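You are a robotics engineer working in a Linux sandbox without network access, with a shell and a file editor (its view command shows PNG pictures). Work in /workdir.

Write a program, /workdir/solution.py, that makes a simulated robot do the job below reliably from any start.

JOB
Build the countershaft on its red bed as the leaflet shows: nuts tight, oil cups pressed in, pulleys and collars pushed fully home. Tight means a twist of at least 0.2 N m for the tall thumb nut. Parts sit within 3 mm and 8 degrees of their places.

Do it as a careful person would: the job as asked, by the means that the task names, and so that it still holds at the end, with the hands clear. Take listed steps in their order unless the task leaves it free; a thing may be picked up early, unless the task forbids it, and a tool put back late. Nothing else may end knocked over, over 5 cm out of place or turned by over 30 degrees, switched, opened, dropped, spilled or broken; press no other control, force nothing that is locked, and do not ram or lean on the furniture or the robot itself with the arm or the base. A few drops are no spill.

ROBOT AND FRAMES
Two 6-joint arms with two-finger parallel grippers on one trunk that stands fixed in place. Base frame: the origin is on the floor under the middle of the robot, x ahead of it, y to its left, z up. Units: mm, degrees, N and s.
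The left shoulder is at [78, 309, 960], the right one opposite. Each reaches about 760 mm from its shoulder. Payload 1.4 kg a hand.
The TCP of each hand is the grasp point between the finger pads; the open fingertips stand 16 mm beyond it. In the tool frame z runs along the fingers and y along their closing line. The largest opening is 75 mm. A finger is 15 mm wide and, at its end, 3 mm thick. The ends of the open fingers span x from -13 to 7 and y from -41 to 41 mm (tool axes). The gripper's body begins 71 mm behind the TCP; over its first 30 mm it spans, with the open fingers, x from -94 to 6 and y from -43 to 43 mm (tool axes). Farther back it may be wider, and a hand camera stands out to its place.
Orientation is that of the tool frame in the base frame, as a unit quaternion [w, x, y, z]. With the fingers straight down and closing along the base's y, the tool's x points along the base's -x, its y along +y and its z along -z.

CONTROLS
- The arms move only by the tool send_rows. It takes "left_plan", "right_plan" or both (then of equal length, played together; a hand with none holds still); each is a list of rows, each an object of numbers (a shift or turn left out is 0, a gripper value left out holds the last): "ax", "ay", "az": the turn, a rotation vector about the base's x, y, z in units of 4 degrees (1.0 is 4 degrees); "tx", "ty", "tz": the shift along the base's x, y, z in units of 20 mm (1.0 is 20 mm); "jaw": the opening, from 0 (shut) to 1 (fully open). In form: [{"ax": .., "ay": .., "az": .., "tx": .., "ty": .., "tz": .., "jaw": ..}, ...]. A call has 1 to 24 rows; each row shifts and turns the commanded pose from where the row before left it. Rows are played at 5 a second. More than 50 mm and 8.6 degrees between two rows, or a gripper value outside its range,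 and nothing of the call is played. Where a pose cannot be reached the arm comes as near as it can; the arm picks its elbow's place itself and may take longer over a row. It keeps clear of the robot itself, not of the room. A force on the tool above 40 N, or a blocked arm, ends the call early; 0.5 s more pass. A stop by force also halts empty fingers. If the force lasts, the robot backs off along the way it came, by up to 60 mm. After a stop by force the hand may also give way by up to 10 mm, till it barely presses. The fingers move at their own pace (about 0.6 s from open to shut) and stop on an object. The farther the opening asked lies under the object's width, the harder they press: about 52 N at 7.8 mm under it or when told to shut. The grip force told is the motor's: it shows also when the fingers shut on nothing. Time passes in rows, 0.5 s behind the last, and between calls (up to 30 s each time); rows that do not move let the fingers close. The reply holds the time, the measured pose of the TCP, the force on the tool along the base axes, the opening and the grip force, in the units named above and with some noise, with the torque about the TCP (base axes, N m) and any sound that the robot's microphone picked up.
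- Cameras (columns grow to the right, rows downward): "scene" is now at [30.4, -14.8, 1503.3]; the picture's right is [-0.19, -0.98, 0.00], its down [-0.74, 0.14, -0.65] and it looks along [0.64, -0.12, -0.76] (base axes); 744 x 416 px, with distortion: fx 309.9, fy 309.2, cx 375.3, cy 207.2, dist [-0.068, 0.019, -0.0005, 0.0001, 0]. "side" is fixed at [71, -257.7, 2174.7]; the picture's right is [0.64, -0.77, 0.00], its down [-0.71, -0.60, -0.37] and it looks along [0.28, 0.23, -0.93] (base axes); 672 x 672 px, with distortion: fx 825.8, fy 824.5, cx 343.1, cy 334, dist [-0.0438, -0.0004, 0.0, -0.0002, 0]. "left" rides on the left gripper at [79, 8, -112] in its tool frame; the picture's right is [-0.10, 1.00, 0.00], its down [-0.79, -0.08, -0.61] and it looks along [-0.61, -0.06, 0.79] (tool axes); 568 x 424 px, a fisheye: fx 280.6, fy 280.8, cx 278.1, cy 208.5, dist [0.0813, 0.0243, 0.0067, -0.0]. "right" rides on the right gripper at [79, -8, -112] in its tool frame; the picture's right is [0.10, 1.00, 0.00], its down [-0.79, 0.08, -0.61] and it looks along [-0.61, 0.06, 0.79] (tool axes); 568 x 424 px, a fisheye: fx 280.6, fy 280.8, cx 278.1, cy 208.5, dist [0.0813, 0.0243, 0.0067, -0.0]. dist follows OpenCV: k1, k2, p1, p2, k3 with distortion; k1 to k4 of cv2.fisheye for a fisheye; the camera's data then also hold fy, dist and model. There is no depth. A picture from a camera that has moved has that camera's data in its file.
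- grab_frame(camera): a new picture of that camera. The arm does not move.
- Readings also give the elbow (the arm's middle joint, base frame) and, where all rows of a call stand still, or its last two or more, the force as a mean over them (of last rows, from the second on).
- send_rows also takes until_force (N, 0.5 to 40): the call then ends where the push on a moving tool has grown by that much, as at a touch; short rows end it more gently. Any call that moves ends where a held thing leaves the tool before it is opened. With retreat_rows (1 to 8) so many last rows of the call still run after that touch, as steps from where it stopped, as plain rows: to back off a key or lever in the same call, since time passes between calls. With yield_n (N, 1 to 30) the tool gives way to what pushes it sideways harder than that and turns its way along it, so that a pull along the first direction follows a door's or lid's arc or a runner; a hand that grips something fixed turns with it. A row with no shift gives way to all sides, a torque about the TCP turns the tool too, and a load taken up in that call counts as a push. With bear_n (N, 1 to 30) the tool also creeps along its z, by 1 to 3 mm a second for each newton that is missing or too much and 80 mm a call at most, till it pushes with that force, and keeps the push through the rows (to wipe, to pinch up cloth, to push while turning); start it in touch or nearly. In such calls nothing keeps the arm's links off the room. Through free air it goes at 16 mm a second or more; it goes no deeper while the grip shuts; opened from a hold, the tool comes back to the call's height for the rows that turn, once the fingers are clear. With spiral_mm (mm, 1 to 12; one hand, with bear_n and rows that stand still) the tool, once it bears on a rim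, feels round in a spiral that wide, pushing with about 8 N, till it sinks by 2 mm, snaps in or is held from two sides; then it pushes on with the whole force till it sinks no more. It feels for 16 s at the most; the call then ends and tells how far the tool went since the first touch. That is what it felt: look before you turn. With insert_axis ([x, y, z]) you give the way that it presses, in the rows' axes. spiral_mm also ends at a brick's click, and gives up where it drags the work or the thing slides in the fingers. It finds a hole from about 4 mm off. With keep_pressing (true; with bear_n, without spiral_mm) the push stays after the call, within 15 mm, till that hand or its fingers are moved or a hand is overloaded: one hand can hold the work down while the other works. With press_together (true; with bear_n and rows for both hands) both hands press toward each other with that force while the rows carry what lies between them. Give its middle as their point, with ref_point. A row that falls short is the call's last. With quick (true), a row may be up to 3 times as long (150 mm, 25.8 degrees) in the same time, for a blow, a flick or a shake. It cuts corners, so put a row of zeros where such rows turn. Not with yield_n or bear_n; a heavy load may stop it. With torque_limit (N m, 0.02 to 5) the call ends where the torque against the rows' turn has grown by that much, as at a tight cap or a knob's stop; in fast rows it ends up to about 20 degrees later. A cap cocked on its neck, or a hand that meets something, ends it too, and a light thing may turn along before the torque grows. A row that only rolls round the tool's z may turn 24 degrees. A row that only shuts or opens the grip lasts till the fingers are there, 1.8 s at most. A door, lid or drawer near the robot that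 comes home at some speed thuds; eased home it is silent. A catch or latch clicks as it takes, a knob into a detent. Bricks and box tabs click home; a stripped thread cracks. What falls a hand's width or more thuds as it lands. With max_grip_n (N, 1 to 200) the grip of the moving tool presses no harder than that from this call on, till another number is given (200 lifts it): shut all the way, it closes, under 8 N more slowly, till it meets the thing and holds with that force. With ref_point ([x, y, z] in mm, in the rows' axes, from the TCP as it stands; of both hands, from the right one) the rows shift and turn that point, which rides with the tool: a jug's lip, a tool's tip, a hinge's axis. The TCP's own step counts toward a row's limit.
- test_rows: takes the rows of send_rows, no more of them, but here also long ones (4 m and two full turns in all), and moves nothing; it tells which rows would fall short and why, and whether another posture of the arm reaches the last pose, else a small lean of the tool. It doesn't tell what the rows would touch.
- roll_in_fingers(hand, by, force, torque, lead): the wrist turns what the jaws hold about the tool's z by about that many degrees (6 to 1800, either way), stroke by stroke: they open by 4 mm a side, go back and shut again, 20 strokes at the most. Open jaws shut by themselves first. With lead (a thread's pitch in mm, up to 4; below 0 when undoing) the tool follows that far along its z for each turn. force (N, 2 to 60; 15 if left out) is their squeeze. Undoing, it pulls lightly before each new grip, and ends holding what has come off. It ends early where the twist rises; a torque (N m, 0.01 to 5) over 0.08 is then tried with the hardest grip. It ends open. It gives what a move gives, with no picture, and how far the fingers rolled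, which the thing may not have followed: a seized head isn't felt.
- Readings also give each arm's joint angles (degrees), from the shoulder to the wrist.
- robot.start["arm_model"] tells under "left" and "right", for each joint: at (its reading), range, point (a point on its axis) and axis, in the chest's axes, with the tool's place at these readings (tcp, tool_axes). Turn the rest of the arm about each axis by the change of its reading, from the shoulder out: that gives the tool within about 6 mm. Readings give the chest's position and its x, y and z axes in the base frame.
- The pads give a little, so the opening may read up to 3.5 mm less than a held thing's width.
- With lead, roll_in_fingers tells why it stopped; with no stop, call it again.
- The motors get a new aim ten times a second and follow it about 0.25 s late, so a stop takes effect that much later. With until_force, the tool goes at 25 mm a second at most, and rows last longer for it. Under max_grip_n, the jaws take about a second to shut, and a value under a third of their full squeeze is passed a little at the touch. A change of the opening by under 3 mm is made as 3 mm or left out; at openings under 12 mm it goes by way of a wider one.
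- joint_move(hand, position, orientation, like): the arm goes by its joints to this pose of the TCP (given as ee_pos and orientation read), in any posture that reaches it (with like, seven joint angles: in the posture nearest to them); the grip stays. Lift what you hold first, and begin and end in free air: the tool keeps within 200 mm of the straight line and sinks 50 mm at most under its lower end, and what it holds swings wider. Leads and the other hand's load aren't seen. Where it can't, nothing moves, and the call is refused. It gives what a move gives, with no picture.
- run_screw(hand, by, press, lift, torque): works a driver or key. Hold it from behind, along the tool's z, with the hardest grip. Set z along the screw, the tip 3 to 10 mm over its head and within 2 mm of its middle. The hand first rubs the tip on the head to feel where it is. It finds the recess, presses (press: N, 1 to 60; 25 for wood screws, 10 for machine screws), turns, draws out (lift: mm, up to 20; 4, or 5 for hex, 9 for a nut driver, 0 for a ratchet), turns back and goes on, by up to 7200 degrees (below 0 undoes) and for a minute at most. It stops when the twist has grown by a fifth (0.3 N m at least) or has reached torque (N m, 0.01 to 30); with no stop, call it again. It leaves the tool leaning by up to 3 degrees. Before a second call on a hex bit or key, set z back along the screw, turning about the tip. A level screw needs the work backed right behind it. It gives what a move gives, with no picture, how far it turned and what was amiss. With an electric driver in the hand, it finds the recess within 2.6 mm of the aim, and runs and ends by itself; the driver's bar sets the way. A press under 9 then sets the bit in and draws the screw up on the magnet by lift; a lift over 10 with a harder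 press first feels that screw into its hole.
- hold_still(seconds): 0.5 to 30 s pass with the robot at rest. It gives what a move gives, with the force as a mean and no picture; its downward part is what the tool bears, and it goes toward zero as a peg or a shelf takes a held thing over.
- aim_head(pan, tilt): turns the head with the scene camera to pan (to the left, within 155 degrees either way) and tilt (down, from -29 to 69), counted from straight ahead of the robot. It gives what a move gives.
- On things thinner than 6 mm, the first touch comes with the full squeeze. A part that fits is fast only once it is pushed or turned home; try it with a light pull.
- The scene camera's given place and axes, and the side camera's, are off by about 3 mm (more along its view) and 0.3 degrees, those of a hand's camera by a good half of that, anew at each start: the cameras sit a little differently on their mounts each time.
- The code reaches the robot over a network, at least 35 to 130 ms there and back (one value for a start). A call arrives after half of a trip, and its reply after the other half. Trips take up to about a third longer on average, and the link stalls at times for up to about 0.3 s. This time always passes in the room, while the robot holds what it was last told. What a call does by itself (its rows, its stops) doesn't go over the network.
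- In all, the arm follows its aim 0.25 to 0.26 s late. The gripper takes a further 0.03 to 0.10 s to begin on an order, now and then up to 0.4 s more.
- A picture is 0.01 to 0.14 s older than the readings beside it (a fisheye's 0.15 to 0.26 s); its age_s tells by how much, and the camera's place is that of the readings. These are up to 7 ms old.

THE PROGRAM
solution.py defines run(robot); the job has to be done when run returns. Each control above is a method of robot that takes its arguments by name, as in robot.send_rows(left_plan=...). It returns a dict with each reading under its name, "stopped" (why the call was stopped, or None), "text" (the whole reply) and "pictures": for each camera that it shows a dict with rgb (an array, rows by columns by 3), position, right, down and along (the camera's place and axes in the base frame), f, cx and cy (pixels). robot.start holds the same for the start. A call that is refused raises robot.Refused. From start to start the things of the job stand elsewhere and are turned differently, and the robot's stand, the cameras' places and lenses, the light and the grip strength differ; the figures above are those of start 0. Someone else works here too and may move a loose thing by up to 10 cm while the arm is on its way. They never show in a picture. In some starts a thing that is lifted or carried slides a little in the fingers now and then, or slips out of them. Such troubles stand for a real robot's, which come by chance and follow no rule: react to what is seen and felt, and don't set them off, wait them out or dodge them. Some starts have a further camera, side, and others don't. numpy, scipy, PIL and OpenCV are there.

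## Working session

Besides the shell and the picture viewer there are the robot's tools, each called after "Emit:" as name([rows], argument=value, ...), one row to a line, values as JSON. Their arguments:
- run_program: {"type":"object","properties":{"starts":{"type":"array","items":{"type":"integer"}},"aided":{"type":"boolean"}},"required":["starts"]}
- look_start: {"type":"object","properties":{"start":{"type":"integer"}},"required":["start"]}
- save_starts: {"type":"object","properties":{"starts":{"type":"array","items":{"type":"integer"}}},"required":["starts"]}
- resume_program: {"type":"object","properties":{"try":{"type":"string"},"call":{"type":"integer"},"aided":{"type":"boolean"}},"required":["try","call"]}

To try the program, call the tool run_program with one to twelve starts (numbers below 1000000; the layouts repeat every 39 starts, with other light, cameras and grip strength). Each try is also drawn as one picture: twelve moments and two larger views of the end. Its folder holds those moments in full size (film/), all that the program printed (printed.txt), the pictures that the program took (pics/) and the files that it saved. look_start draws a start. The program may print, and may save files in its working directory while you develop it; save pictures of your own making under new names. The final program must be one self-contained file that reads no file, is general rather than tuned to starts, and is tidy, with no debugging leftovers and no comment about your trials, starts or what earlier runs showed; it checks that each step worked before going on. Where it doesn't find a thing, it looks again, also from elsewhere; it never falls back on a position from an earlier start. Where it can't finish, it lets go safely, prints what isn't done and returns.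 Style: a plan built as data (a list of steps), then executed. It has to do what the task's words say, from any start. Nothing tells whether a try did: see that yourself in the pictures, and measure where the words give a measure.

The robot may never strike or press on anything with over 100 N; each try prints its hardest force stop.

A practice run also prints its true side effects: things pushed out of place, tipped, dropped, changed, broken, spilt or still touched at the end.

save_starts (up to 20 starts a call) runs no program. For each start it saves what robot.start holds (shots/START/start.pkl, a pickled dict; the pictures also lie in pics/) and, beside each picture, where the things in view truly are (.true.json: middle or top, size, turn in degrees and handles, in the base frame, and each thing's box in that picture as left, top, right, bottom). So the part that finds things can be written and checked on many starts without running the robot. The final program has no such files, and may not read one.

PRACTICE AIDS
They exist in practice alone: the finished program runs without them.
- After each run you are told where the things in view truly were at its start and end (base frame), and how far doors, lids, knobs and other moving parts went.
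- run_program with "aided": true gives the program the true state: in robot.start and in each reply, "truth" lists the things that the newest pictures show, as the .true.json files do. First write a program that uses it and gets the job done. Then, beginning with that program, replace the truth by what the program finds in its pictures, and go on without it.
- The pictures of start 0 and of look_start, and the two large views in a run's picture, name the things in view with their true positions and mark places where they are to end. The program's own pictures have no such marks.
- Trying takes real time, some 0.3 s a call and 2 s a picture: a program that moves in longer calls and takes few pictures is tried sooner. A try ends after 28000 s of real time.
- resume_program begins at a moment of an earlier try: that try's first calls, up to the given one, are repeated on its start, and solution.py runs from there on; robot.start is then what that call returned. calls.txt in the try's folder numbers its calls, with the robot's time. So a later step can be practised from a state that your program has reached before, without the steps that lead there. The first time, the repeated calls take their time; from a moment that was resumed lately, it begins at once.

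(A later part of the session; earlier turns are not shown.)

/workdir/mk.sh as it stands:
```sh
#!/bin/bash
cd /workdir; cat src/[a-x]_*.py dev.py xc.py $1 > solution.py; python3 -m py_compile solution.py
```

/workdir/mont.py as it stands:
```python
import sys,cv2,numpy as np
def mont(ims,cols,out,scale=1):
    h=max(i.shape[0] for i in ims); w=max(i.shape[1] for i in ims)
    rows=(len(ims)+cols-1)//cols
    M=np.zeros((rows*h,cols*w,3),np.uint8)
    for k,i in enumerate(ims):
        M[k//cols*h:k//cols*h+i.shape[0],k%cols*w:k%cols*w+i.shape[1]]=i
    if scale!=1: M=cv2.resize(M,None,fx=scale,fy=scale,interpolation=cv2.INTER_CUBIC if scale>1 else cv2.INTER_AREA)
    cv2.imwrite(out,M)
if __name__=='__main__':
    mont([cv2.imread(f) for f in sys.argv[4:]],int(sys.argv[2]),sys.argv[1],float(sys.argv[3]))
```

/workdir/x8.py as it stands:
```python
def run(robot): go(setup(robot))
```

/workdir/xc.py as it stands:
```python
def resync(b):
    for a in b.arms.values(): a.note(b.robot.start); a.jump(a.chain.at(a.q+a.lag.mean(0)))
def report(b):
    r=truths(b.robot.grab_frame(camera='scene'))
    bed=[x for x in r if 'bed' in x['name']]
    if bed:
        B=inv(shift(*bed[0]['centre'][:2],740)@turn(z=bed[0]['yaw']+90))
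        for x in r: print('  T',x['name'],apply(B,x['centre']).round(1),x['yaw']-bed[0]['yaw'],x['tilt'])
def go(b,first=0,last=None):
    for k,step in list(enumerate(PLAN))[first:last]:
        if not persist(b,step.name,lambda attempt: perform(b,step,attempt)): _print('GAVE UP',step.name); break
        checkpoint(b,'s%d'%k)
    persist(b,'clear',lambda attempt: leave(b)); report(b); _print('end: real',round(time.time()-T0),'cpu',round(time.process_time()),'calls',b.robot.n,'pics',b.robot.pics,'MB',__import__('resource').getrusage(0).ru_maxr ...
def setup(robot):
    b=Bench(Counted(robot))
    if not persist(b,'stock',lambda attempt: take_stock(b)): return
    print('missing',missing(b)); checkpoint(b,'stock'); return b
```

```bash
cd /workdir && grep "gauge\|==\|shove\|laid\|take\|opening\|peck" runs/049_start26/log.txt | cut -c1-150; sed -n '/^class Arm/,$p' src/d_arm.py
```

```text
  gauge upper shell 0.52 0.68 [0.11 2.42 0.39 0.02 0.37 0.25]
  gauge upper shell 0.47 0.68 [ 0.19  2.56  0.33 -0.38 -1.44  0.62]
  gauge upper shell 0.7 0.71 [-0.03  1.8   0.51  0.82 -0.01  0.37]
    cand bed 1.47 [608.2  53.2 785.9] [-0. -0.  1.] 0 taken
    cand tray 1.63 [ 580.  -216.2  745.7] [-0.  0.  1.] 0 taken
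    cand tray 1.59 [571.9 284.5 745.7] [-0. -0.  1.] 0 taken
    cand rest 1.57 [465.3  35.7 753.3] [-0. -0.  1.] 0 taken
== left upper shell left score -7.4 [601.09 108.38 814.24] z [ 0.58  0.07 -0.81] [ 0.58  0.08 -0.81] stop None c 174 t 290.4
  take upper shell [-1.2 -0.6 -0.7  0.1  0.   0.1] c 180
  opening 34.3 57.7 off [ 2.1 -0.   0.  -0.1  0.2 -0. ]
  peck 1 -6.2 [-0.11 -0.66  0.  ] part [-0.32  0.82  0.13  0.21  0.24  0.01]
  laid [ 0.36  0.86  0.16 -0.21  0.17 -0.03]
  shove [-0.82 -2.65 -2.4   0.3  -0.13  0.04]
  shoved [-1.62 -2.76 -3.52  0.34 -0.25  0.02] 40.2
  gauge upper shell 0.73 0.72 [ 0.27 -0.22  0.18 -0.18 -0.39 -0.04]
== right upper shell right score -5.5 [ 540.81 -148.55  760.25] z [ 0.63  0.   -0.78] [ 0.62  0.09 -0.78] stop None c 203 t 331.1
  take upper shell [ 0.3 -0.6  0.3 -0.1 -0.2  0.1] c 213
  opening 34.3 57.6 off [-1.  -0.2 -0.1 -0.  -0.2 -0.1]
  peck 1 -5.4 [-0.9   0.59 -0.  ] part [-0.69 -0.89  0.86 -0.04  0.13  0.13]
  laid [ 0.61 -0.37  0.33 -0.06  0.13 -0.18]
  shove [-0.16  2.93 -2.36 -0.01 -0.16 -0.04]
  shoved [-0.74  2.69 -3.45  0.05 -0.28  0.06] 40.2
  gauge upper shell 0.7 0.7 [ 0.11  0.06  0.54  0.36 -0.44 -0.1 ]
== left cap left score -4.6 [615.42 215.89 764.45] z [ 0.54 -0.02 -0.84] [ 0.54  0.08 -0.84] stop None c 235 t 378.7
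  take cap [ 0.9  0.8  0.3  0.1 -0.2 -0.1] c 246
  opening 27.6 57.7 off [-2.9  0.1 -0.3 -0.1 -0.4  0.1]
  peck 2 -10.9 [-0.64 -0.07  0.  ] part [-0.64 -0.07 15.06  0.4   1.34  0.09]
  laid [-0.54 -0.69  0.4   0.36  1.19  0.01]
  gauge cap 0.66 0.67 [-0.15 -0.23  0.18 -0.94 -0.28  0.4 ]
== right cap right score -5.8 [ 626.18 -149.14  764.45] z [ 0.63 -0.   -0.78] [ 0.62  0.09 -0.78] stop None c 266 t 427.2
  take cap [-0.5  0.8  0.2  0.  -0.   0.1] c 273
  opening 27.6 57.6 off [ 1.6  0.1 -0.5 -0.   0.1 -0.1]
  peck 1 -11.0 [-0.46 -0.6   0.  ] part [-0.46 -0.6  15.04 -0.27  1.   -0.17]
  laid [ 0.39  0.64 -0.4  -0.1   0.73 -0.1 ]
  gauge cap 0.74 0.75 [ 0.16  0.05  0.24 -0.1  -0.37 -0.41]
class Arm:
    """A soft arm. Its joints stop short of their orders by friction. `chain` is the arm as it is read and
    ordered, `body` the arm as it truly is, learnt from its camera."""
    STIFFNESS = np.radians([80, 80, 80, 10, 10, 10])
    FRICTION = np.array([.3, 1.1, .7, .5, .42, .42])
    FLEX = np.array([.1, .045, .045, .03, .11, .07])
    PLAY = np.array([.14, 0, 0, 0, .015, .03])
    FLAWS = np.array([0, 1, 0, 0, 0, 0, 0, 0, 0, 0, -.9, 0, .2, .2, -2.7])
    DOUBT = np.array([.6, .6, .3, 3, 3, 3, 9, 7, 3, .2, .5, .3, .5, .5, 1])
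    DRIFT = np.array([.01, .01, .01, .04, .04, .04, .4, .4, .4, 0, 0, 0, 0, 0, 0])

    def __init__(self, robot, hand):
        self.robot, self.hand, self.side = robot, hand, SIDES[hand]
        self.chain = Chain(robot.start, hand)
        self.flaws, self.doubt, self.last_seen = self.FLAWS, np.diag(self.DOUBT ** 2), np.eye(4)
        self.body = self.chain.bent(self.flaws)
        self.snaps, self.trained = [], False
        self.note(robot.start)
        self.order, self.sent = self.q, self.chain.at(self.q)
        self.lag = np.array([-self.FRICTION, self.FRICTION])
        self.held, self.grip, self.width, self.source, self.load = None, None, 0., None, 0.
        self.find_mount(Picture(robot.start['pictures'][hand]))

    def note(self, reply):
        w, x, y, z = reply[self.hand + '_orientation']
        read = pose(reply[self.hand + '_ee_pos'], Rotation.from_quat([x, y, z, w]).as_matrix())
        q = np.array(reply[self.hand + '_joint angles'])[Chain.JOINTS]
        T, J = self.chain.forward(q)
        trust = np.repeat([.16, .5], 3)
        self.q = q + np.linalg.solve((J.T * trust) @ J + np.eye(6), J.T @ (trust * gap(T, read)))
        self.opening = reply[self.hand + '_gripper_width']
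        self.reply = reply
        if 'snap' in reply.get('text', ''):
            self.snaps.append(self.body.at(self.q)[:3, 3])

    def find_mount(self, picture):
        """Places the camera on the hand by the outlines of the open fingers."""
        M = inv(picture.T) @ self.chain.at(self.q)
        points, tangents = finger_edges(self.opening)
        tangents = tangents @ M[:3, :3].T
        changes = grid(np.arange(-7, 7.1, .5), np.arange(-7, 7.1, .5), (-4, 0, 4), [0], [0], [0])
        M = twist(changes[picture.scan(apply(M, points), tangents, np.eye(4), changes, 1.2).argmax()]) @ M
        for width in (2, 1.5, 1, .7):
            pixels, normals, rate = picture.across(apply(M, points), tangents)
            steps = picture.steps(pixels, normals, 2.5 * width, np.ones(len(points)))
            M = shift(*snap((normals[:, None] @ rate)[:, 0], *steps, width, np.full(3, .2), 0)[0]) @ M
        self.mount = inv(M)

    def view(self):
        """A new picture of the hand's camera: with the fingers ruled out, and with only the gripper's body."""
        picture = Picture(self.robot.grab_frame(camera=self.hand)['pictures'][self.hand], CLEAR_ROWS)
        picture.T = self.tool @ self.mount
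        z, front, thickness, back = FINGER.T
        sections = [np.array([np.c_[x, side * (self.opening / 2 + t), z] for x in (front, back) for t in (0 * z, thickness)])
                    for side in (-1, 1)]
        fingers = picture.cover([apply(inv(self.mount), s[:, k:k + 2].reshape(-1, 3)) for s in sections for k in range(len(z) - 1)])
        return picture.without(ndimage.maximum_filter(fingers, 7)), picture

    @property
    def pads(self):
        """A frame between the pads, with y along their closing line and x level."""
        tool = self.tool
        level = unit(np.cross(tool[:3, 1], UP))
        return pose(apply(tool, (0, 0, PAD)), np.c_[level, tool[:3, 1], np.cross(level, tool[:3, 1])])

    @property
    def carried(self):
        """The pose of the held thing."""
        return self.tool @ self.grip

    @property
    def emptied(self):
        return self.opening < self.width - 4

    @property
    def pull(self):
        """For each joint, which way its motor draws it, from -1 to 1."""
        return np.clip((self.order - self.q - self.sag - self.lag.mean(0)) / (.6 * self.FRICTION), -1, 1)

    @property
    def joints(self):
        """The joints' angles, allowing for their play and give."""
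        return self.q - self.PLAY * self.pull - self.FLEX * (self.order - self.q)

    @property
    def tool(self):
        return self.body.at(self.joints)

    @property
    def sag(self):
        return self.strain(self.load * UP)

    @property
    def eased(self):
        """The order under which the arm bears its load, pushes on nothing and stays where it is."""
        return self.q + self.sag + self.lag.mean(0) + np.array([.7, .3, .3, .3, .6, .6]) * self.FRICTION * self.pull

    def learn(self, tool):
        """Corrects the body by a pose of the tool that was seen."""
        way = min(1, .05 + apart(self.last_seen, tool) / 100)
        doubt, before = self.doubt + way * np.diag(self.DRIFT ** 2), self.flaws
        for _ in range(3):
            rates = self.body.rates(self.joints)
            gain = doubt @ rates.T @ np.linalg.inv(rates @ doubt @ rates.T + np.diag(np.repeat([.03, .01], 3) ** 2))
            self.flaws = before + gain @ (gap(self.tool, tool) + rates @ (self.flaws - before))
            self.body = self.chain.bent(self.flaws)
        self.doubt, self.last_seen = doubt - gain @ rates @ doubt, tool

    def strain(self, force, point=None, torque=(0, 0, 0)):
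        """How far the orders must lead the joints to exert a force at a point."""
        T, J = self.body.forward(self.q)
        moment = np.cross(np.zeros(3) if point is None else point - T[:3, 3], force) / 1000 + torque
        return (np.degrees(J[:3].T @ force) / 1000 + J[3:].T @ moment) / self.STIFFNESS

    def send(self, orders, openings=()):
        """Plays joint orders, one to a row, or more rows where one would be too long."""
        rows = []
        for k, order in enumerate(orders):
            step = gap(self.sent, self.chain.at(order))
            for between in np.linspace(self.order, order, 2 + int(max(norm(step[:3]) / 45, norm(step[3:]) / 8)))[1:]:
                row = np.round(gap(self.sent, self.chain.at(between)) / ROW * 200) / 200
                row *= not np.array_equal(order, self.order)
                self.sent = moved(self.sent, row * ROW)
                rows.append(dict(zip(('tx', 'ty', 'tz', 'ax', 'ay', 'az'), row.tolist())))
                if k < len(openings) and openings[k] is not None:
                    rows[-1]['jaw'] = float(np.clip(openings[k] / OPEN, 0, 1))
            self.order = np.array(order)
        for k in range(0, len(rows), 24):
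            self.note(self.robot.send_rows(**{self.hand + '_plan': rows[k:k + 24]}))
            if self.reply['stopped']:
                why = self.reply['stopped']
                self.jump(self.chain.at(self.q))
                raise (Blocked if 'blocked' in why else Trouble)(why)
            if self.held and self.emptied:
                raise Trouble(f'the {self.held.kind} has left the fingers')

    def jump(self, T):
        """Goes to a pose in free air by the joints. From then on the order is known exactly."""
        x, y, z, w = Rotation.from_matrix(T[:3, :3]).as_quat()
        self.note(self.robot.joint_move(hand=self.hand, position=T[:3, 3].tolist(), orientation=[w, x, y, z]))
        self.order, self.sent = self.chain.solve(T, self.q, -10), T

    def recentre(self):
        """Gives the order anew if the lag has become lopsided, as it does when the robot has cut rows short."""
        if (np.abs(self.lag.mean(0)) > .8 * self.FRICTION).any():
            print('  recentre', self.lag.mean(0))  #D
            self.lag -= self.lag.mean(0)
            self.jump(self.chain.at(self.q + self.sag))

    def posture(self, T, near=None):
        """True joint angles for a pose, or for one close to it."""
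        q = self.body.solve(T, near)
        if apart(self.body.at(q), T) > 40:
            raise Trouble(f'the {self.hand} arm cannot reach {np.round(T[:3, 3])}')
        return q

    def trace(self, poses):
        """True joint angles from here through the poses."""
        return list(itertools.accumulate(poses, lambda q, T: self.posture(T, q), initial=self.joints))

    def line(self, goals, pace):
        """Poses along straight lines through the goals, easing in and out."""
        poses = [self.tool, *goals]
        steps = [gap(a, b) for a, b in zip(poses, poses[1:])]
        marks = np.cumsum([0] + [max(norm(s[:3]), 5 * norm(s[3:]), .01) for s in steps])
        share = np.linspace(0, 1, 3 + int(1.3 * marks[-1] / pace))[1:]
        for at in marks[-1] * (share - .12 * np.sin(2 * np.pi * share)):
            k = min(np.searchsorted(marks, at), len(steps)) - 1
            yield moved(poses[k], steps[k] * (at - marks[k]) / (marks[k + 1] - marks[k]))

    def lead(self, path):
        """Orders for a path of true joint angles, allowing for friction, play and load."""
        orders, side, anchor = [], self.pull, path[0]
        for q in path[1:]:
            stirs = np.abs(q - anchor) > .05
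            side, anchor = np.where(stirs, np.sign(q - anchor), side), np.where(stirs, q, anchor)
            lag = self.lag.mean(0) + side * (self.lag[1] - self.lag[0]) / 2
            lag += np.degrees(self.chain.forward(q)[1][2]) * self.load / 1000 / self.STIFFNESS
            orders.append(q + self.PLAY * side + (1 + self.FLEX) * lag)
        return orders

    def move(self, *goals, pace=35., opening=None, free=True):
        path = self.trace(self.line(goals, pace))
        orders = self.lead(path)
        self.send(orders + orders[-1:], [opening])
        if free and apart(self.tool, self.body.at(path[-1])) > 30:
            raise Blocked(f'something is in the way of the {self.hand} arm')
        travel = path[-1] - path[-4:][0]
        for k in np.nonzero(free & (np.abs(travel) > self.FRICTION) & (travel * (path[-1] - path[-2]) > 0))[0]:
            end, limit = int(travel[k] > 0), self.FRICTION[k]
            change = np.clip(self.order[k] - self.q[k] - self.sag[k] - self.lag[end, k], -limit, limit)
            self.lag[[end, 1 - end], k] += [.25 * change, .05 * change]

    def reach(self, goal, point=(0, 0, 0), across=1., upright=2.):
        """Comes to a pose, again and again and ever less exacting, till a point of the tool frame is near enough."""
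        extra = np.zeros(6)
        for leeway in np.linspace(.6, 2.6, 21).clip(1):
            miss = gap(self.tool @ shift(*point), goal @ shift(*point)) / leeway
            if norm(miss[:2]) < across and abs(miss[2]) < upright and norm(miss[3:]) < 2:
                return
            start, end = self.trace([goal])
            order = self.lead([start, end])[0] + extra * np.sign(end - start)
            self.send([order, order])
            stuck = np.abs(self.joints - start) < np.minimum(.3 * np.abs(end - start) - .03, .1)
            extra = np.where(stuck, np.minimum(extra + .15 * self.FRICTION, self.FRICTION), 0)

    def jaws(self, opening):
        self.send([self.eased] * 4, [None, None, None, opening])

    def press(self, force, point, shares=(.25, .5, .75, 1, 1, 1), start=None):
        """Pushes with a point of the hand, rising to the force by shares, or as far as the robot will."""
        start, push = self.order if start is None else start, self.strain(force, point)
        with contextlib.suppress(Blocked):
            self.send([start + share * push for share in shares])
```

```bash
cd /workdir && ./mk.sh x8.py && rm -rf src_050 && cp -r src src_050 && df -h . | tail -1
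```

```text
/dev/vda        252G  8.2G   73G  11% /
```

Emit:
run_program(starts=[27,28,29,31,32,34,35,36], aided=true)

```text
start 27: the program ran to its end; ended at 2244 s after 1150 calls; force stops 0; side effects: none; picture: runs/050_start27/film.png
truly, at the start (base frame, mm): countershaft bed middle [600.0, 21.0, 786.0], turned -93.0 degrees; bearing shell middle [465.0, 212.0, 765.0], turned -90.0 degrees; bearing shell middle [530.0, 212.0, 761.0], turned -90.0 degrees; bearing cap middle [615.0, 212.0, 765.0], turned -90.0 degrees; bearing shell middle [465.0, -152.0, 765.0], turned -90.0 degrees; bearing shell middle [530.0, -152.0, 761.0], turned -90.0 degrees; bearing cap middle [615.0, -152.0, 765.0], turned -90.0 degrees; stepped countershaft middle [478.0, 30.0, 774.0], turned -99.0 degrees; brass spacer ring middle [465.0, 348.0, 765.0], turned -90.0 degrees; vee pulley middle [551.0, 348.0, 781.0], turned -90.0 degrees; black stop collar middle [636.0, 348.0, 767.0], turned -90.0 degrees; flanged belt pulley middle [499.0, -288.0, 779.0], turned -90.0 degrees; black stop collar middle [600.0, -288.0, 767.0], turned -90.0 degrees; tall thumb nut middle [465.0, 280.0, 766.0], turned -90.0 degrees; tall thumb nut middle [530.0, 280.0, 766.0], turned -90.0 degrees; oil cup middle [615.0, 280.0, 769.0], turned -90.0 degrees
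truly, at the end (base frame, mm): countershaft bed middle [600.0, 21.0, 786.0], turned -93.0 degrees; bearing shell middle [605.0, 76.0, 797.0], turned -93.0 degrees; bearing shell middle [602.0, 76.0, 814.0], turned -93.0 degrees; bearing cap middle [604.0, 76.0, 819.0], turned -93.0 degrees; bearing shell middle [599.0, -33.0, 797.0], turned -93.0 degrees; bearing shell middle [596.0, -33.0, 814.0], turned -93.0 degrees; bearing cap middle [597.0, -33.0, 819.0], turned -93.0 degrees; stepped countershaft middle [600.0, 22.0, 805.0], turned -93.0 degrees; brass spacer ring middle [605.0, 100.0, 805.0], turned -93.0 degrees; vee pulley middle [605.0, 115.0, 805.0], turned -93.0 degrees; black stop collar middle [606.0, 131.0, 805.0], turned -93.0 degrees; flanged belt pulley middle [596.0, -65.0, 805.0], turned -93.0 degrees; black stop collar middle [594.0, -86.0, 805.0], turned -93.0 degrees; tall thumb nut middle [573.0, 78.0, 832.0], turned -115.0 degrees; tall thumb nut middle [633.0, 75.0, 832.0], turned -113.0 degrees; oil cup middle [604.0, 76.0, 841.0], turned -87.0 degrees
end: real 3544 cpu 150 calls 1150 pics 197 MB 469

start 28: the program ran to its end; ended at 2070 s after 1060 calls; force stops 0; side effects: none; picture: runs/050_start28/film.png
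truly, at the start (base frame, mm): countershaft bed middle [614.0, 16.0, 786.0], turned -80.0 degrees; bearing shell middle [465.0, 212.0, 765.0], turned -90.0 degrees; bearing shell middle [530.0, 212.0, 761.0], turned -90.0 degrees; bearing cap middle [615.0, 212.0, 765.0], turned -90.0 degrees; bearing shell middle [471.0, -158.0, 765.0], turned -89.0 degrees; bearing shell middle [536.0, -157.0, 761.0], turned -89.0 degrees; bearing cap middle [621.0, -155.0, 765.0], turned -89.0 degrees; stepped countershaft middle [484.0, 29.0, 774.0], turned -96.0 degrees; brass spacer ring middle [465.0, 348.0, 765.0], turned -90.0 degrees; vee pulley middle [551.0, 348.0, 781.0], turned -90.0 degrees; black stop collar middle [636.0, 348.0, 767.0], turned -90.0 degrees; flanged belt pulley middle [507.0, -293.0, 779.0], turned -89.0 degrees; black stop collar middle [608.0, -292.0, 767.0], turned -89.0 degrees; tall thumb nut middle [465.0, 280.0, 766.0], turned -90.0 degrees; tall thumb nut middle [530.0, 280.0, 766.0], turned -90.0 degrees; oil cup middle [615.0, 280.0, 769.0], turned -90.0 degrees
truly, at the end (base frame, mm): countershaft bed middle [614.0, 16.0, 786.0], turned -80.0 degrees; bearing shell middle [605.0, 71.0, 797.0], turned -80.0 degrees; bearing shell middle [603.0, 70.0, 814.0], turned -80.0 degrees; bearing cap middle [604.0, 70.0, 819.0], turned -79.0 degrees; bearing shell middle [625.0, -37.0, 797.0], turned -80.0 degrees; bearing shell middle [623.0, -37.0, 814.0], turned -80.0 degrees; bearing cap middle [624.0, -37.0, 819.0], turned -80.0 degrees; stepped countershaft middle [614.0, 17.0, 805.0], turned -80.0 degrees; brass spacer ring middle [600.0, 94.0, 805.0], turned -80.0 degrees; vee pulley middle [597.0, 109.0, 805.0], turned -80.0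 degrees; black stop collar middle [594.0, 125.0, 805.0], turned -80.0 degrees; flanged belt pulley middle [629.0, -69.0, 805.0], turned -80.0 degrees; black stop collar middle [633.0, -90.0, 805.0], turned -80.0 degrees; tall thumb nut middle [633.0, 76.0, 832.0], turned -104.0 degrees; tall thumb nut middle [574.0, 65.0, 832.0], turned -113.0 degrees; oil cup middle [604.0, 70.0, 841.0], turned -94.0 degrees
end: real 3429 cpu 142 calls 1060 pics 191 MB 474

start 29: the program ran to its end; ended at 2347 s after 1176 calls; force stops 0; side effects: none; picture: runs/050_start29/film.png
truly, at the start (base frame, mm): countershaft bed middle [591.0, 31.0, 786.0], turned -88.0 degrees; bearing shell middle [465.0, 212.0, 765.0], turned -90.0 degrees; bearing shell middle [530.0, 212.0, 761.0], turned -90.0 degrees; bearing cap middle [615.0, 212.0, 765.0], turned -90.0 degrees; bearing shell middle [465.0, -152.0, 765.0], turned -90.0 degrees; bearing shell middle [530.0, -152.0, 761.0], turned -90.0 degrees; bearing cap middle [615.0, -152.0, 765.0], turned -90.0 degrees; stepped countershaft middle [470.0, 33.0, 774.0], turned -92.0 degrees; brass spacer ring middle [465.0, 348.0, 765.0], turned -90.0 degrees; vee pulley middle [551.0, 348.0, 781.0], turned -90.0 degrees; black stop collar middle [636.0, 348.0, 767.0], turned -90.0 degrees; flanged belt pulley middle [499.0, -288.0, 779.0], turned -90.0 degrees; black stop collar middle [600.0, -288.0, 767.0], turned -90.0 degrees; tall thumb nut middle [465.0, 280.0, 766.0], turned -90.0 degrees; tall thumb nut middle [530.0, 280.0, 766.0], turned -90.0 degrees; oil cup middle [615.0, 280.0, 769.0], turned -90.0 degrees
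truly, at the end (base frame, mm): countershaft bed middle [591.0, 31.0, 786.0], turned -88.0 degrees; bearing shell middle [590.0, 86.0, 797.0], turned -88.0 degrees; bearing shell middle [588.0, 86.0, 814.0], turned -88.0 degrees; bearing cap middle [589.0, 86.0, 819.0], turned -88.0 degrees; bearing shell middle [594.0, -23.0, 797.0], turned -88.0 degrees; bearing shell middle [592.0, -23.0, 814.0], turned -88.0 degrees; bearing cap middle [593.0, -23.0, 819.0], turned -88.0 degrees; stepped countershaft middle [591.0, 31.0, 805.0], turned -88.0 degrees; brass spacer ring middle [589.0, 110.0, 805.0], turned -88.0 degrees; vee pulley middle [588.0, 125.0, 805.0], turned -88.0 degrees; black stop collar middle [588.0, 141.0, 805.0], turned -88.0 degrees; flanged belt pulley middle [594.0, -56.0, 805.0], turned -88.0 degrees; black stop collar middle [594.0, -77.0, 805.0], turned -88.0 degrees; tall thumb nut middle [619.0, 87.0, 832.0], turned -104.0 degrees; tall thumb nut middle [559.0, 85.0, 832.0], turned -105.0 degrees; oil cup middle [589.0, 86.0, 841.0], turned -97.0 degrees
end: real 3585 cpu 145 calls 1176 pics 199 MB 472

start 31: the program ran to its end; ended at 511 s after 175 calls; force stops 0; side effects: none; picture: runs/050_start31/film.png
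truly, at the start (base frame, mm): countershaft bed middle [599.0, 59.0, 786.0], turned -98.0 degrees; bearing shell middle [465.0, 212.0, 765.0], turned -90.0 degrees; bearing shell middle [530.0, 212.0, 761.0], turned -90.0 degrees; bearing cap middle [615.0, 212.0, 765.0], turned -90.0 degrees; bearing shell middle [465.0, -152.0, 765.0], turned -90.0 degrees; bearing shell middle [530.0, -152.0, 761.0], turned -90.0 degrees; bearing cap middle [615.0, -152.0, 765.0], turned -90.0 degrees; stepped countershaft middle [480.0, 30.0, 774.0], turned -90.0 degrees; brass spacer ring middle [465.0, 348.0, 765.0], turned -90.0 degrees; vee pulley middle [551.0, 348.0, 781.0], turned -90.0 degrees; black stop collar middle [636.0, 348.0, 767.0], turned -90.0 degrees; flanged belt pulley middle [499.0, -288.0, 779.0], turned -90.0 degrees; black stop collar middle [600.0, -288.0, 767.0], turned -90.0 degrees; tall thumb nut middle [465.0, 280.0, 766.0], turned -90.0 degrees; tall thumb nut middle [530.0, 280.0, 766.0], turned -90.0 degrees; oil cup middle [615.0, 280.0, 769.0], turned -90.0 degrees
truly, at the end (base frame, mm): countershaft bed middle [599.0, 59.0, 786.0], turned -98.0 degrees; bearing shell middle [579.0, 153.0, 758.0], turned -27.0 degrees; bearing shell middle [530.0, 212.0, 761.0], turned -90.0 degrees; bearing cap middle [615.0, 212.0, 765.0], turned -90.0 degrees; bearing shell middle [644.0, 72.0, 765.0], turned -26.0 degrees; bearing shell middle [530.0, -152.0, 761.0], turned -90.0 degrees; bearing cap middle [615.0, -152.0, 765.0], turned -90.0 degrees; stepped countershaft middle [480.0, 30.0, 774.0], turned -90.0 degrees; brass spacer ring middle [465.0, 348.0, 765.0], turned -90.0 degrees; vee pulley middle [551.0, 348.0, 781.0], turned -90.0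 degrees; black stop collar middle [636.0, 348.0, 767.0], turned -90.0 degrees; flanged belt pulley middle [499.0, -288.0, 779.0], turned -90.0 degrees; black stop collar middle [600.0, -288.0, 767.0], turned -90.0 degrees; tall thumb nut middle [465.0, 280.0, 766.0], turned -90.0 degrees; tall thumb nut middle [530.0, 280.0, 766.0], turned -90.0 degrees; oil cup middle [615.0, 280.0, 769.0], turned -90.0 degrees
TROUBLE left lower shell c 44 look 16 stopped in row 12 (left hand): the held thing left the tool; the commanded pose is now the
TROUBLE left lower shell c 145 look 51 stopped in row 19 (left hand): the held thing left the tool; the commanded pose is now the
TROUBLE left lower shell c 160 look 55 no hand can take the lower shell to its place
TROUBLE left lower shell c 166 look 55 no hand can take the lower shell to its place
TROUBLE left lower shell c 168 look 55 no hand can take the lower shell to its place
TROUBLE left lower shell c 170 look 55 no hand can take the lower shell to its place
TROUBLE left lower shell c 172 look 55 no hand can take the lower shell to its place
TROUBLE left lower shell c 174 look 55 no hand can take the lower shell to its place
GAVE UP left lower shell
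end: real 681 cpu 259 calls 175 pics 55 MB 471

start 32: the program ran to its end; ended at 2550 s after 1311 calls; force stops 0; side effects: none; picture: runs/050_start32/film.png
truly, at the start (base frame, mm): countershaft bed middle [617.0, 5.0, 786.0], turned -104.0 degrees; bearing shell middle [465.0, 212.0, 765.0], turned -90.0 degrees; bearing shell middle [530.0, 212.0, 761.0], turned -90.0 degrees; bearing cap middle [615.0, 212.0, 765.0], turned -90.0 degrees; bearing shell middle [465.0, -152.0, 765.0], turned -90.0 degrees; bearing shell middle [530.0, -152.0, 761.0], turned -90.0 degrees; bearing cap middle [615.0, -152.0, 765.0], turned -90.0 degrees; stepped countershaft middle [480.0, 34.0, 774.0], turned -90.0 degrees; brass spacer ring middle [465.0, 348.0, 765.0], turned -90.0 degrees; vee pulley middle [551.0, 348.0, 781.0], turned -90.0 degrees; black stop collar middle [636.0, 348.0, 767.0], turned -90.0 degrees; flanged belt pulley middle [499.0, -288.0, 779.0], turned -90.0 degrees; black stop collar middle [600.0, -288.0, 767.0], turned -90.0 degrees; tall thumb nut middle [465.0, 280.0, 766.0], turned -90.0 degrees; tall thumb nut middle [530.0, 280.0, 766.0], turned -90.0 degrees; oil cup middle [615.0, 280.0, 769.0], turned -90.0 degrees
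truly, at the end (base frame, mm): countershaft bed middle [617.0, 5.0, 786.0], turned -104.0 degrees; bearing shell middle [631.0, 58.0, 797.0], turned -104.0 degrees; bearing shell middle [629.0, 59.0, 814.0], turned -104.0 degrees; bearing cap middle [630.0, 58.0, 819.0], turned -103.0 degrees; bearing shell middle [605.0, -48.0, 797.0], turned -104.0 degrees; bearing shell middle [603.0, -48.0, 814.0], turned -104.0 degrees; bearing cap middle [604.0, -48.0, 819.0], turned -104.0 degrees; stepped countershaft middle [617.0, 5.0, 805.0], turned -104.0 degrees; brass spacer ring middle [636.0, 81.0, 805.0], turned -104.0 degrees; vee pulley middle [639.0, 96.0, 805.0], turned -104.0 degrees; black stop collar middle [643.0, 111.0, 805.0], turned -104.0 degrees; flanged belt pulley middle [596.0, -79.0, 805.0], turned -104.0 degrees; black stop collar middle [591.0, -100.0, 805.0], turned -104.0 degrees; tall thumb nut middle [601.0, 66.0, 832.0], turned -107.0 degrees; tall thumb nut middle [659.0, 51.0, 832.0], turned -107.0 degrees; oil cup middle [604.0, -48.0, 841.0], turned 22.0 degrees
TROUBLE right cap c 217 look 57 the cap is no longer where it was
TROUBLE right cap c 243 look 63 stopped in row 5 (right hand): the held thing left the tool; the commanded pose is now the
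TROUBLE left oil cup c 898 look 136 stopped in row 6 (left hand): the held thing left the tool; the commanded pose is now the 
TROUBLE left oil cup c 943 look 143 the oil cup has shifted too far in the fingers
end: real 3946 cpu 213 calls 1311 pics 223 MB 474

start 34: the program ran to its end; ended at 2353 s after 1168 calls; force stops 0; side effects: none; picture: runs/050_start34/film.png
truly, at the start (base frame, mm): countershaft bed middle [588.0, 4.0, 786.0], turned -95.0 degrees; bearing shell middle [465.0, 212.0, 765.0], turned -90.0 degrees; bearing shell middle [530.0, 212.0, 761.0], turned -90.0 degrees; bearing cap middle [615.0, 212.0, 765.0], turned -90.0 degrees; bearing shell middle [475.0, -149.0, 765.0], turned -90.0 degrees; bearing shell middle [540.0, -150.0, 761.0], turned -90.0 degrees; bearing cap middle [625.0, -150.0, 765.0], turned -90.0 degrees; stepped countershaft middle [480.0, 30.0, 774.0], turned -90.0 degrees; brass spacer ring middle [465.0, 348.0, 765.0], turned -90.0 degrees; vee pulley middle [551.0, 348.0, 781.0], turned -90.0 degrees; black stop collar middle [636.0, 348.0, 767.0], turned -90.0 degrees; flanged belt pulley middle [508.0, -285.0, 779.0], turned -90.0 degrees; black stop collar middle [609.0, -286.0, 767.0], turned -90.0 degrees; tall thumb nut middle [465.0, 280.0, 766.0], turned -90.0 degrees; tall thumb nut middle [530.0, 280.0, 766.0], turned -90.0 degrees; oil cup middle [615.0, 280.0, 769.0], turned -90.0 degrees
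truly, at the end (base frame, mm): countershaft bed middle [587.0, 4.0, 786.0], turned -95.0 degrees; bearing shell middle [594.0, 59.0, 797.0], turned -95.0 degrees; bearing shell middle [591.0, 59.0, 814.0], turned -95.0 degrees; bearing cap middle [592.0, 59.0, 819.0], turned -95.0 degrees; bearing shell middle [583.0, -50.0, 797.0], turned -95.0 degrees; bearing shell middle [581.0, -50.0, 814.0], turned -95.0 degrees; bearing cap middle [582.0, -50.0, 819.0], turned -96.0 degrees; stepped countershaft middle [587.0, 4.0, 805.0], turned -95.0 degrees; brass spacer ring middle [595.0, 83.0, 805.0], turned -95.0 degrees; vee pulley middle [596.0, 97.0, 805.0], turned -95.0 degrees; black stop collar middle [598.0, 113.0, 805.0], turned -95.0 degrees; flanged belt pulley middle [579.0, -83.0, 805.0], turned -95.0 degrees; black stop collar middle [577.0, -103.0, 805.0], turned -95.0 degrees; tall thumb nut middle [563.0, 62.0, 832.0], turned -117.0 degrees; tall thumb nut middle [622.0, 56.0, 832.0], turned -116.0 degrees; oil cup middle [592.0, 59.0, 841.0], turned -95.0 degrees
end: real 3716 cpu 142 calls 1168 pics 195 MB 474

start 35: the program ran to its end; ended at 2215 s after 1067 calls; force stops 0; side effects: none; picture: runs/050_start35/film.png
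truly, at the start (base frame, mm): countershaft bed middle [633.0, 19.0, 786.0], turned -85.0 degrees; bearing shell middle [465.0, 212.0, 765.0], turned -90.0 degrees; bearing shell middle [530.0, 212.0, 761.0], turned -90.0 degrees; bearing cap middle [615.0, 212.0, 765.0], turned -90.0 degrees; bearing shell middle [465.0, -152.0, 765.0], turned -90.0 degrees; bearing shell middle [530.0, -152.0, 761.0], turned -90.0 degrees; bearing cap middle [615.0, -152.0, 765.0], turned -90.0 degrees; stepped countershaft middle [495.0, 25.0, 774.0], turned -73.0 degrees; brass spacer ring middle [465.0, 348.0, 765.0], turned -90.0 degrees; vee pulley middle [551.0, 348.0, 781.0], turned -90.0 degrees; black stop collar middle [636.0, 348.0, 767.0], turned -90.0 degrees; flanged belt pulley middle [499.0, -288.0, 779.0], turned -90.0 degrees; black stop collar middle [600.0, -288.0, 767.0], turned -90.0 degrees; tall thumb nut middle [465.0, 280.0, 766.0], turned -90.0 degrees; tall thumb nut middle [530.0, 280.0, 766.0], turned -90.0 degrees; oil cup middle [615.0, 280.0, 769.0], turned -90.0 degrees
truly, at the end (base frame, mm): countershaft bed middle [633.0, 19.0, 786.0], turned -85.0 degrees; bearing shell middle [629.0, 74.0, 797.0], turned -85.0 degrees; bearing shell middle [627.0, 73.0, 814.0], turned -85.0 degrees; bearing cap middle [628.0, 73.0, 819.0], turned -85.0 degrees; bearing shell middle [638.0, -35.0, 797.0], turned -85.0 degrees; bearing shell middle [636.0, -36.0, 814.0], turned -85.0 degrees; bearing cap middle [637.0, -36.0, 819.0], turned -85.0 degrees; stepped countershaft middle [633.0, 19.0, 805.0], turned -85.0 degrees; brass spacer ring middle [626.0, 97.0, 805.0], turned -85.0 degrees; vee pulley middle [625.0, 112.0, 805.0], turned -85.0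 degrees; black stop collar middle [624.0, 128.0, 805.0], turned -85.0 degrees; flanged belt pulley middle [640.0, -68.0, 805.0], turned -85.0 degrees; black stop collar middle [642.0, -89.0, 805.0], turned -85.0 degrees; tall thumb nut middle [598.0, 71.0, 832.0], turned -105.0 degrees; tall thumb nut middle [658.0, 76.0, 832.0], turned -110.0 degrees; oil cup middle [628.0, 73.0, 841.0], turned -90.0 degrees
end: real 3527 cpu 138 calls 1067 pics 191 MB 477

start 36: the program ran to its end; ended at 2208 s after 1134 calls; force stops 0; side effects: none; picture: runs/050_start36/film.png
truly, at the start (base frame, mm): countershaft bed middle [616.0, 11.0, 786.0], turned -105.0 degrees; bearing shell middle [465.0, 212.0, 765.0], turned -90.0 degrees; bearing shell middle [530.0, 212.0, 761.0], turned -90.0 degrees; bearing cap middle [615.0, 212.0, 765.0], turned -90.0 degrees; bearing shell middle [469.0, -152.0, 765.0], turned -90.0 degrees; bearing shell middle [534.0, -152.0, 761.0], turned -90.0 degrees; bearing cap middle [619.0, -153.0, 765.0], turned -90.0 degrees; stepped countershaft middle [461.0, 34.0, 774.0], turned -91.0 degrees; brass spacer ring middle [465.0, 348.0, 765.0], turned -90.0 degrees; vee pulley middle [551.0, 348.0, 781.0], turned -90.0 degrees; black stop collar middle [636.0, 348.0, 767.0], turned -90.0 degrees; flanged belt pulley middle [502.0, -288.0, 779.0], turned -90.0 degrees; black stop collar middle [603.0, -289.0, 767.0], turned -90.0 degrees; tall thumb nut middle [465.0, 280.0, 766.0], turned -90.0 degrees; tall thumb nut middle [530.0, 280.0, 766.0], turned -90.0 degrees; oil cup middle [615.0, 280.0, 769.0], turned -90.0 degrees
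truly, at the end (base frame, mm): countershaft bed middle [616.0, 11.0, 786.0], turned -105.0 degrees; bearing shell middle [632.0, 64.0, 797.0], turned -105.0 degrees; bearing shell middle [629.0, 64.0, 814.0], turned -105.0 degrees; bearing cap middle [631.0, 64.0, 819.0], turned -105.0 degrees; bearing shell middle [603.0, -42.0, 797.0], turned -105.0 degrees; bearing shell middle [600.0, -41.0, 814.0], turned -105.0 degrees; bearing cap middle [602.0, -41.0, 819.0], turned -105.0 degrees; stepped countershaft middle [616.0, 11.0, 805.0], turned -105.0 degrees; brass spacer ring middle [637.0, 87.0, 805.0], turned -105.0 degrees; vee pulley middle [641.0, 101.0, 805.0], turned -105.0 degrees; black stop collar middle [645.0, 117.0, 805.0], turned -105.0 degrees; flanged belt pulley middle [593.0, -73.0, 805.0], turned -105.0 degrees; black stop collar middle [587.0, -93.0, 805.0], turned -105.0 degrees; tall thumb nut middle [602.0, 72.0, 832.0], turned -102.0 degrees; tall thumb nut middle [660.0, 56.0, 832.0], turned -107.0 degrees; oil cup middle [631.0, 64.0, 841.0], turned -83.0 degrees
TROUBLE left front nut c 398 look 82 stopped in row 14 (left hand): the held thing left the tool; the commanded pose is now the
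end: real 3565 cpu 153 calls 1134 pics 200 MB 468
```

```bash
cd /workdir && grep "==\|look \(1[4-9]\|[2-5][0-9]\) \|taken\|left the\|gone" runs/050_start31/log.txt | grep -v "cand bed\|cand tray\|cand rest" | cut -c1-130 | head -70; python3 mont.py v/m.jpg 2 0.5 runs/050_start31/o{19,20,54,55}.jpg
```

```text
    cand cap 1.75 [ 616.9 -152.2  764.5] [0. 0. 1.] 0 taken
    cand cap 1.72 [617.2 211.9 764.5] [0. 0. 1.] 0 taken
    cand upper shell 1.57 [ 531.7 -152.1  760.3] [-0.  0. -1.] 0 taken
    cand upper shell 1.55 [532.1 212.3 760.3] [-0. -0. -1.] 0 taken
    cand flanged pulley 1.51 [ 501.3 -287.7  778.5] [ 0. -0.  1.] 0 taken
    cand shaft 1.5 [481.5  28.5 773.9] [-0.  0.  1.] 0 taken
    cand lower shell 1.5 [466.5 211.8 764.7] [ 0. -0.  1.] 0 taken
    cand nut 1.47 [ 532.2 -219.8  766.1] [0. 0. 1.] 0 taken
    cand nut 1.46 [532.3 279.7 766.1] [-0. -0.  1.] 0 taken
    cand nut 1.41 [ 466.5 -220.6  766.1] [-0. -0.  1.] 0 taken
    cand nut 1.41 [466.6 280.7 766.1] [ 0. -0.  1.] 0 taken
    cand oil cup 1.35 [ 618.2 -220.3  768.8] [ 0. -0.  1.] 0 taken
    cand lower shell 1.34 [ 466.6 -151.6  764.7] [0. 0. 1.] 0 taken
    cand spacer 1.34 [466.  349.  764.8] [0. 0. 1.] 0 taken
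    cand collar 1.3 [ 601.2 -288.3  767. ] [-0.  0.  1.] 0 taken
    cand oil cup 1.29 [617.7 280.2 768.8] [-0.  0.  1.] 0 taken
    cand vee pulley 1.28 [552.4 348.1 780.6] [0. 0. 1.] 0 taken
    cand collar 1.22 [636.9 348.3 767. ] [ 0. -0.  1.] 0 taken
== left lower shell left score -3.8 [466.61 212.91 764.65] z [ 0.45 -0.   -0.89] [ 0.45 -0.06 -0.89] stop None c 29 t 41.4
  look 14 c35 l m0.74 d [-0.1 -1.   0.1 -0.   0.  -0. ] p -1.0
  look 15 c39 l m0.74 d [-0.2 -0.2 -0.3  0.1  0.   0.1] p -0.9
  look 16 c41 l m0.78 d [-0.4  0.3  0.   0.   0.  -0. ] p -0.9
   ! send_rows ['stopped in row 12 (left hand): the held thing left the tool; the commanded pose is now the measured one']
left lower shell: stopped in row 12 (left hand): the held thing left the tool; the commanded pose is now the measured one
  look 17 c51 l m0.80 d [-0.5  0.2 -0.8  0.1  0.   0. ] p 0.7
  look 18 c53 l m0.76 d [-0.4  0.5 -0.6  0.2  0.2  0.1] p -1.0
  look 19 c55 l m0.77 d [ 0.2 -0.8  1.  -0.1 -0.1 -0.1] p 1.0
  look 20 c57 l m0.72 d [ 0.3  0.2 -0.1  0.1 -0.  -0. ] p 1.0
  look 21 c59 l m0.77 d [ 0.1 -0.1  0.9 -0.1 -0.1 -0.1] p -1.0
  look 22 c61 l m0.78 d [ 0.1  0.2 -1.  -0.1  0.1  0.1] p -1.0
  look 23 c65 l m0.76 d [ 0.5 -0.7  0.3  0.  -0.  -0. ] p -1.0
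  look 24 c67 l m0.78 d [-0.4  0.9 -0.3  0.  -0.   0.2] p -1.0
  look 25 c69 l m0.79 d [-0.8 -0.3 -0.7  0.1  0.2 -0.2] p -1.0
  look 26 c73 l m0.76 d [ 0.8 -0.3  0.9 -0.2 -0.1  0.1] p -1.0
  look 27 c75 l m0.79 d [ 0.   0.4 -0.4  0.1 -0.   0.1] p -1.0
  look 28 c78 r m0.78 d [ 0.5 -1.1  1.1  0.3  0.   0. ] p 1.0
  look 29 c82 l m0.77 d [ 0.8 -0.1  0.4 -0.1 -0.2 -0. ] p 1.0
  look 30 c85 r m0.78 d [-3.2  0.4 -2.1 -0.1  0.3 -0. ] p 1.0
  look 31 c89 l m0.78 d [-0.2  0.1  0.3 -0.1  0.1 -0.1] p 1.0
  look 32 c92 r m0.75 d [ 2.7 -0.1  1.9  0.1 -0.4  0.2] p 1.0
  look 33 c96 l m0.76 d [-1.  -0.6 -0.8 -0.2  0.1  0. ] p 1.0
  look 34 c98 l m0.80 d [-0.5 -0.1 -0.8 -0.1  0.2 -0.1] p 1.0
  look 35 c101 r m0.79 d [-0.4  0.8 -0.5  0.2  0.1 -0. ] p 1.0
  look 36 c104 l m0.77 d [ 1.8  0.5  0.4 -0.  -0.3  0. ] p 1.0
  look 37 c107 r m0.79 d [-0.3 -0.3 -0.5 -0.   0.2 -0.1] p 1.0
  look 38 c109 r m0.80 d [ 0.8  0.4 -0.1  0.  -0.2 -0. ] p 1.0
  look 39 c112 l m0.82 d [-1.6 -0.7 -0.9 -0.1  0.2  0.1] p -1.0
  look 40 c114 l m0.66 d [-4.7  2.9 -4.2 -1.9  0.5  0.3] p 1.0
  look 41 c116 l m0.83 d [ 4.6 -3.9  1.6  1.3 -0.6 -1.2] p -0.6
  look 42 c119 r m0.82 d [-0.7 -0.5 -0.   0.2  0.1  0. ] p 0.9
  look 43 c121 r m0.84 d [-4.3  1.3 -2.7 -0.   0.4  0. ] p -1.0
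  look 44 c123 r m0.62 d [ 2.1  0.1  2.2 -0.2 -1.  -0.3] p 1.0
  look 45 c125 r m0.80 d [ 0.7  0.7 -1.9  0.4  0.4  0.4] p -1.0
  look 46 c127 r m0.73 d [-6.8  0.5 -2.5 -0.2  0.7 -0.2] p 1.0
  look 47 c129 r m0.82 d [ 8.7 -0.7  0.   0.4 -0.8  0. ] p -1.0
== left lower shell left score -12.9 [ 466.97 -152.    764.65] z [ 0.74 -0.   -0.67] [ 0.74 -0.1  -0.67] stop None c 129 t 269.4
  look 48 c134 l m0.72 d [ 9.4  2.  -1.7  1.3 -0.1  0.2] p 0.9
  look 49 c136 l m0.70 d [-0.3  0.3  0.8  0.   0.2  0.1] p -1.0
  look 50 c140 l m0.70 d [ 0.6 -0.2 -1.1  0.   0.   0. ] p -1.0
  look 51 c142 l m0.70 d [-0.5 -0.2 -0.2  0.   0.1 -0. ] p -1.0
   ! send_rows ['stopped in row 19 (left hand): the held thing left the tool; the commanded pose is now the measured one']
left lower shell: stopped in row 19 (left hand): the held thing left the tool; the commanded pose is now the measured one
  look 52 c152 l m0.79 d [ 0.4  1.3  0.4  0.  -0.5 -0.1] p 1.0
  look 53 c154 l m0.76 d [-0.2 -0.  -0.2  0.2  0.1  0.1] p -0.8
  look 54 c158 r m0.77 d [ 1.4 -1.4  0.9 -0.5  0.1  0. ] p -1.0
  look 55 c160 r m0.79 d [ 1.1 -0.1  0.5  0.   0.1  0. ] p 1.0
    cand lower shell 1.42 [645.9  71.7 764.3] [-0. -0. -1.] 0 taken
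    cand lower shell 1.22 [676.6  79.  748.8] [-0. -0. -1.] 0 taken
```

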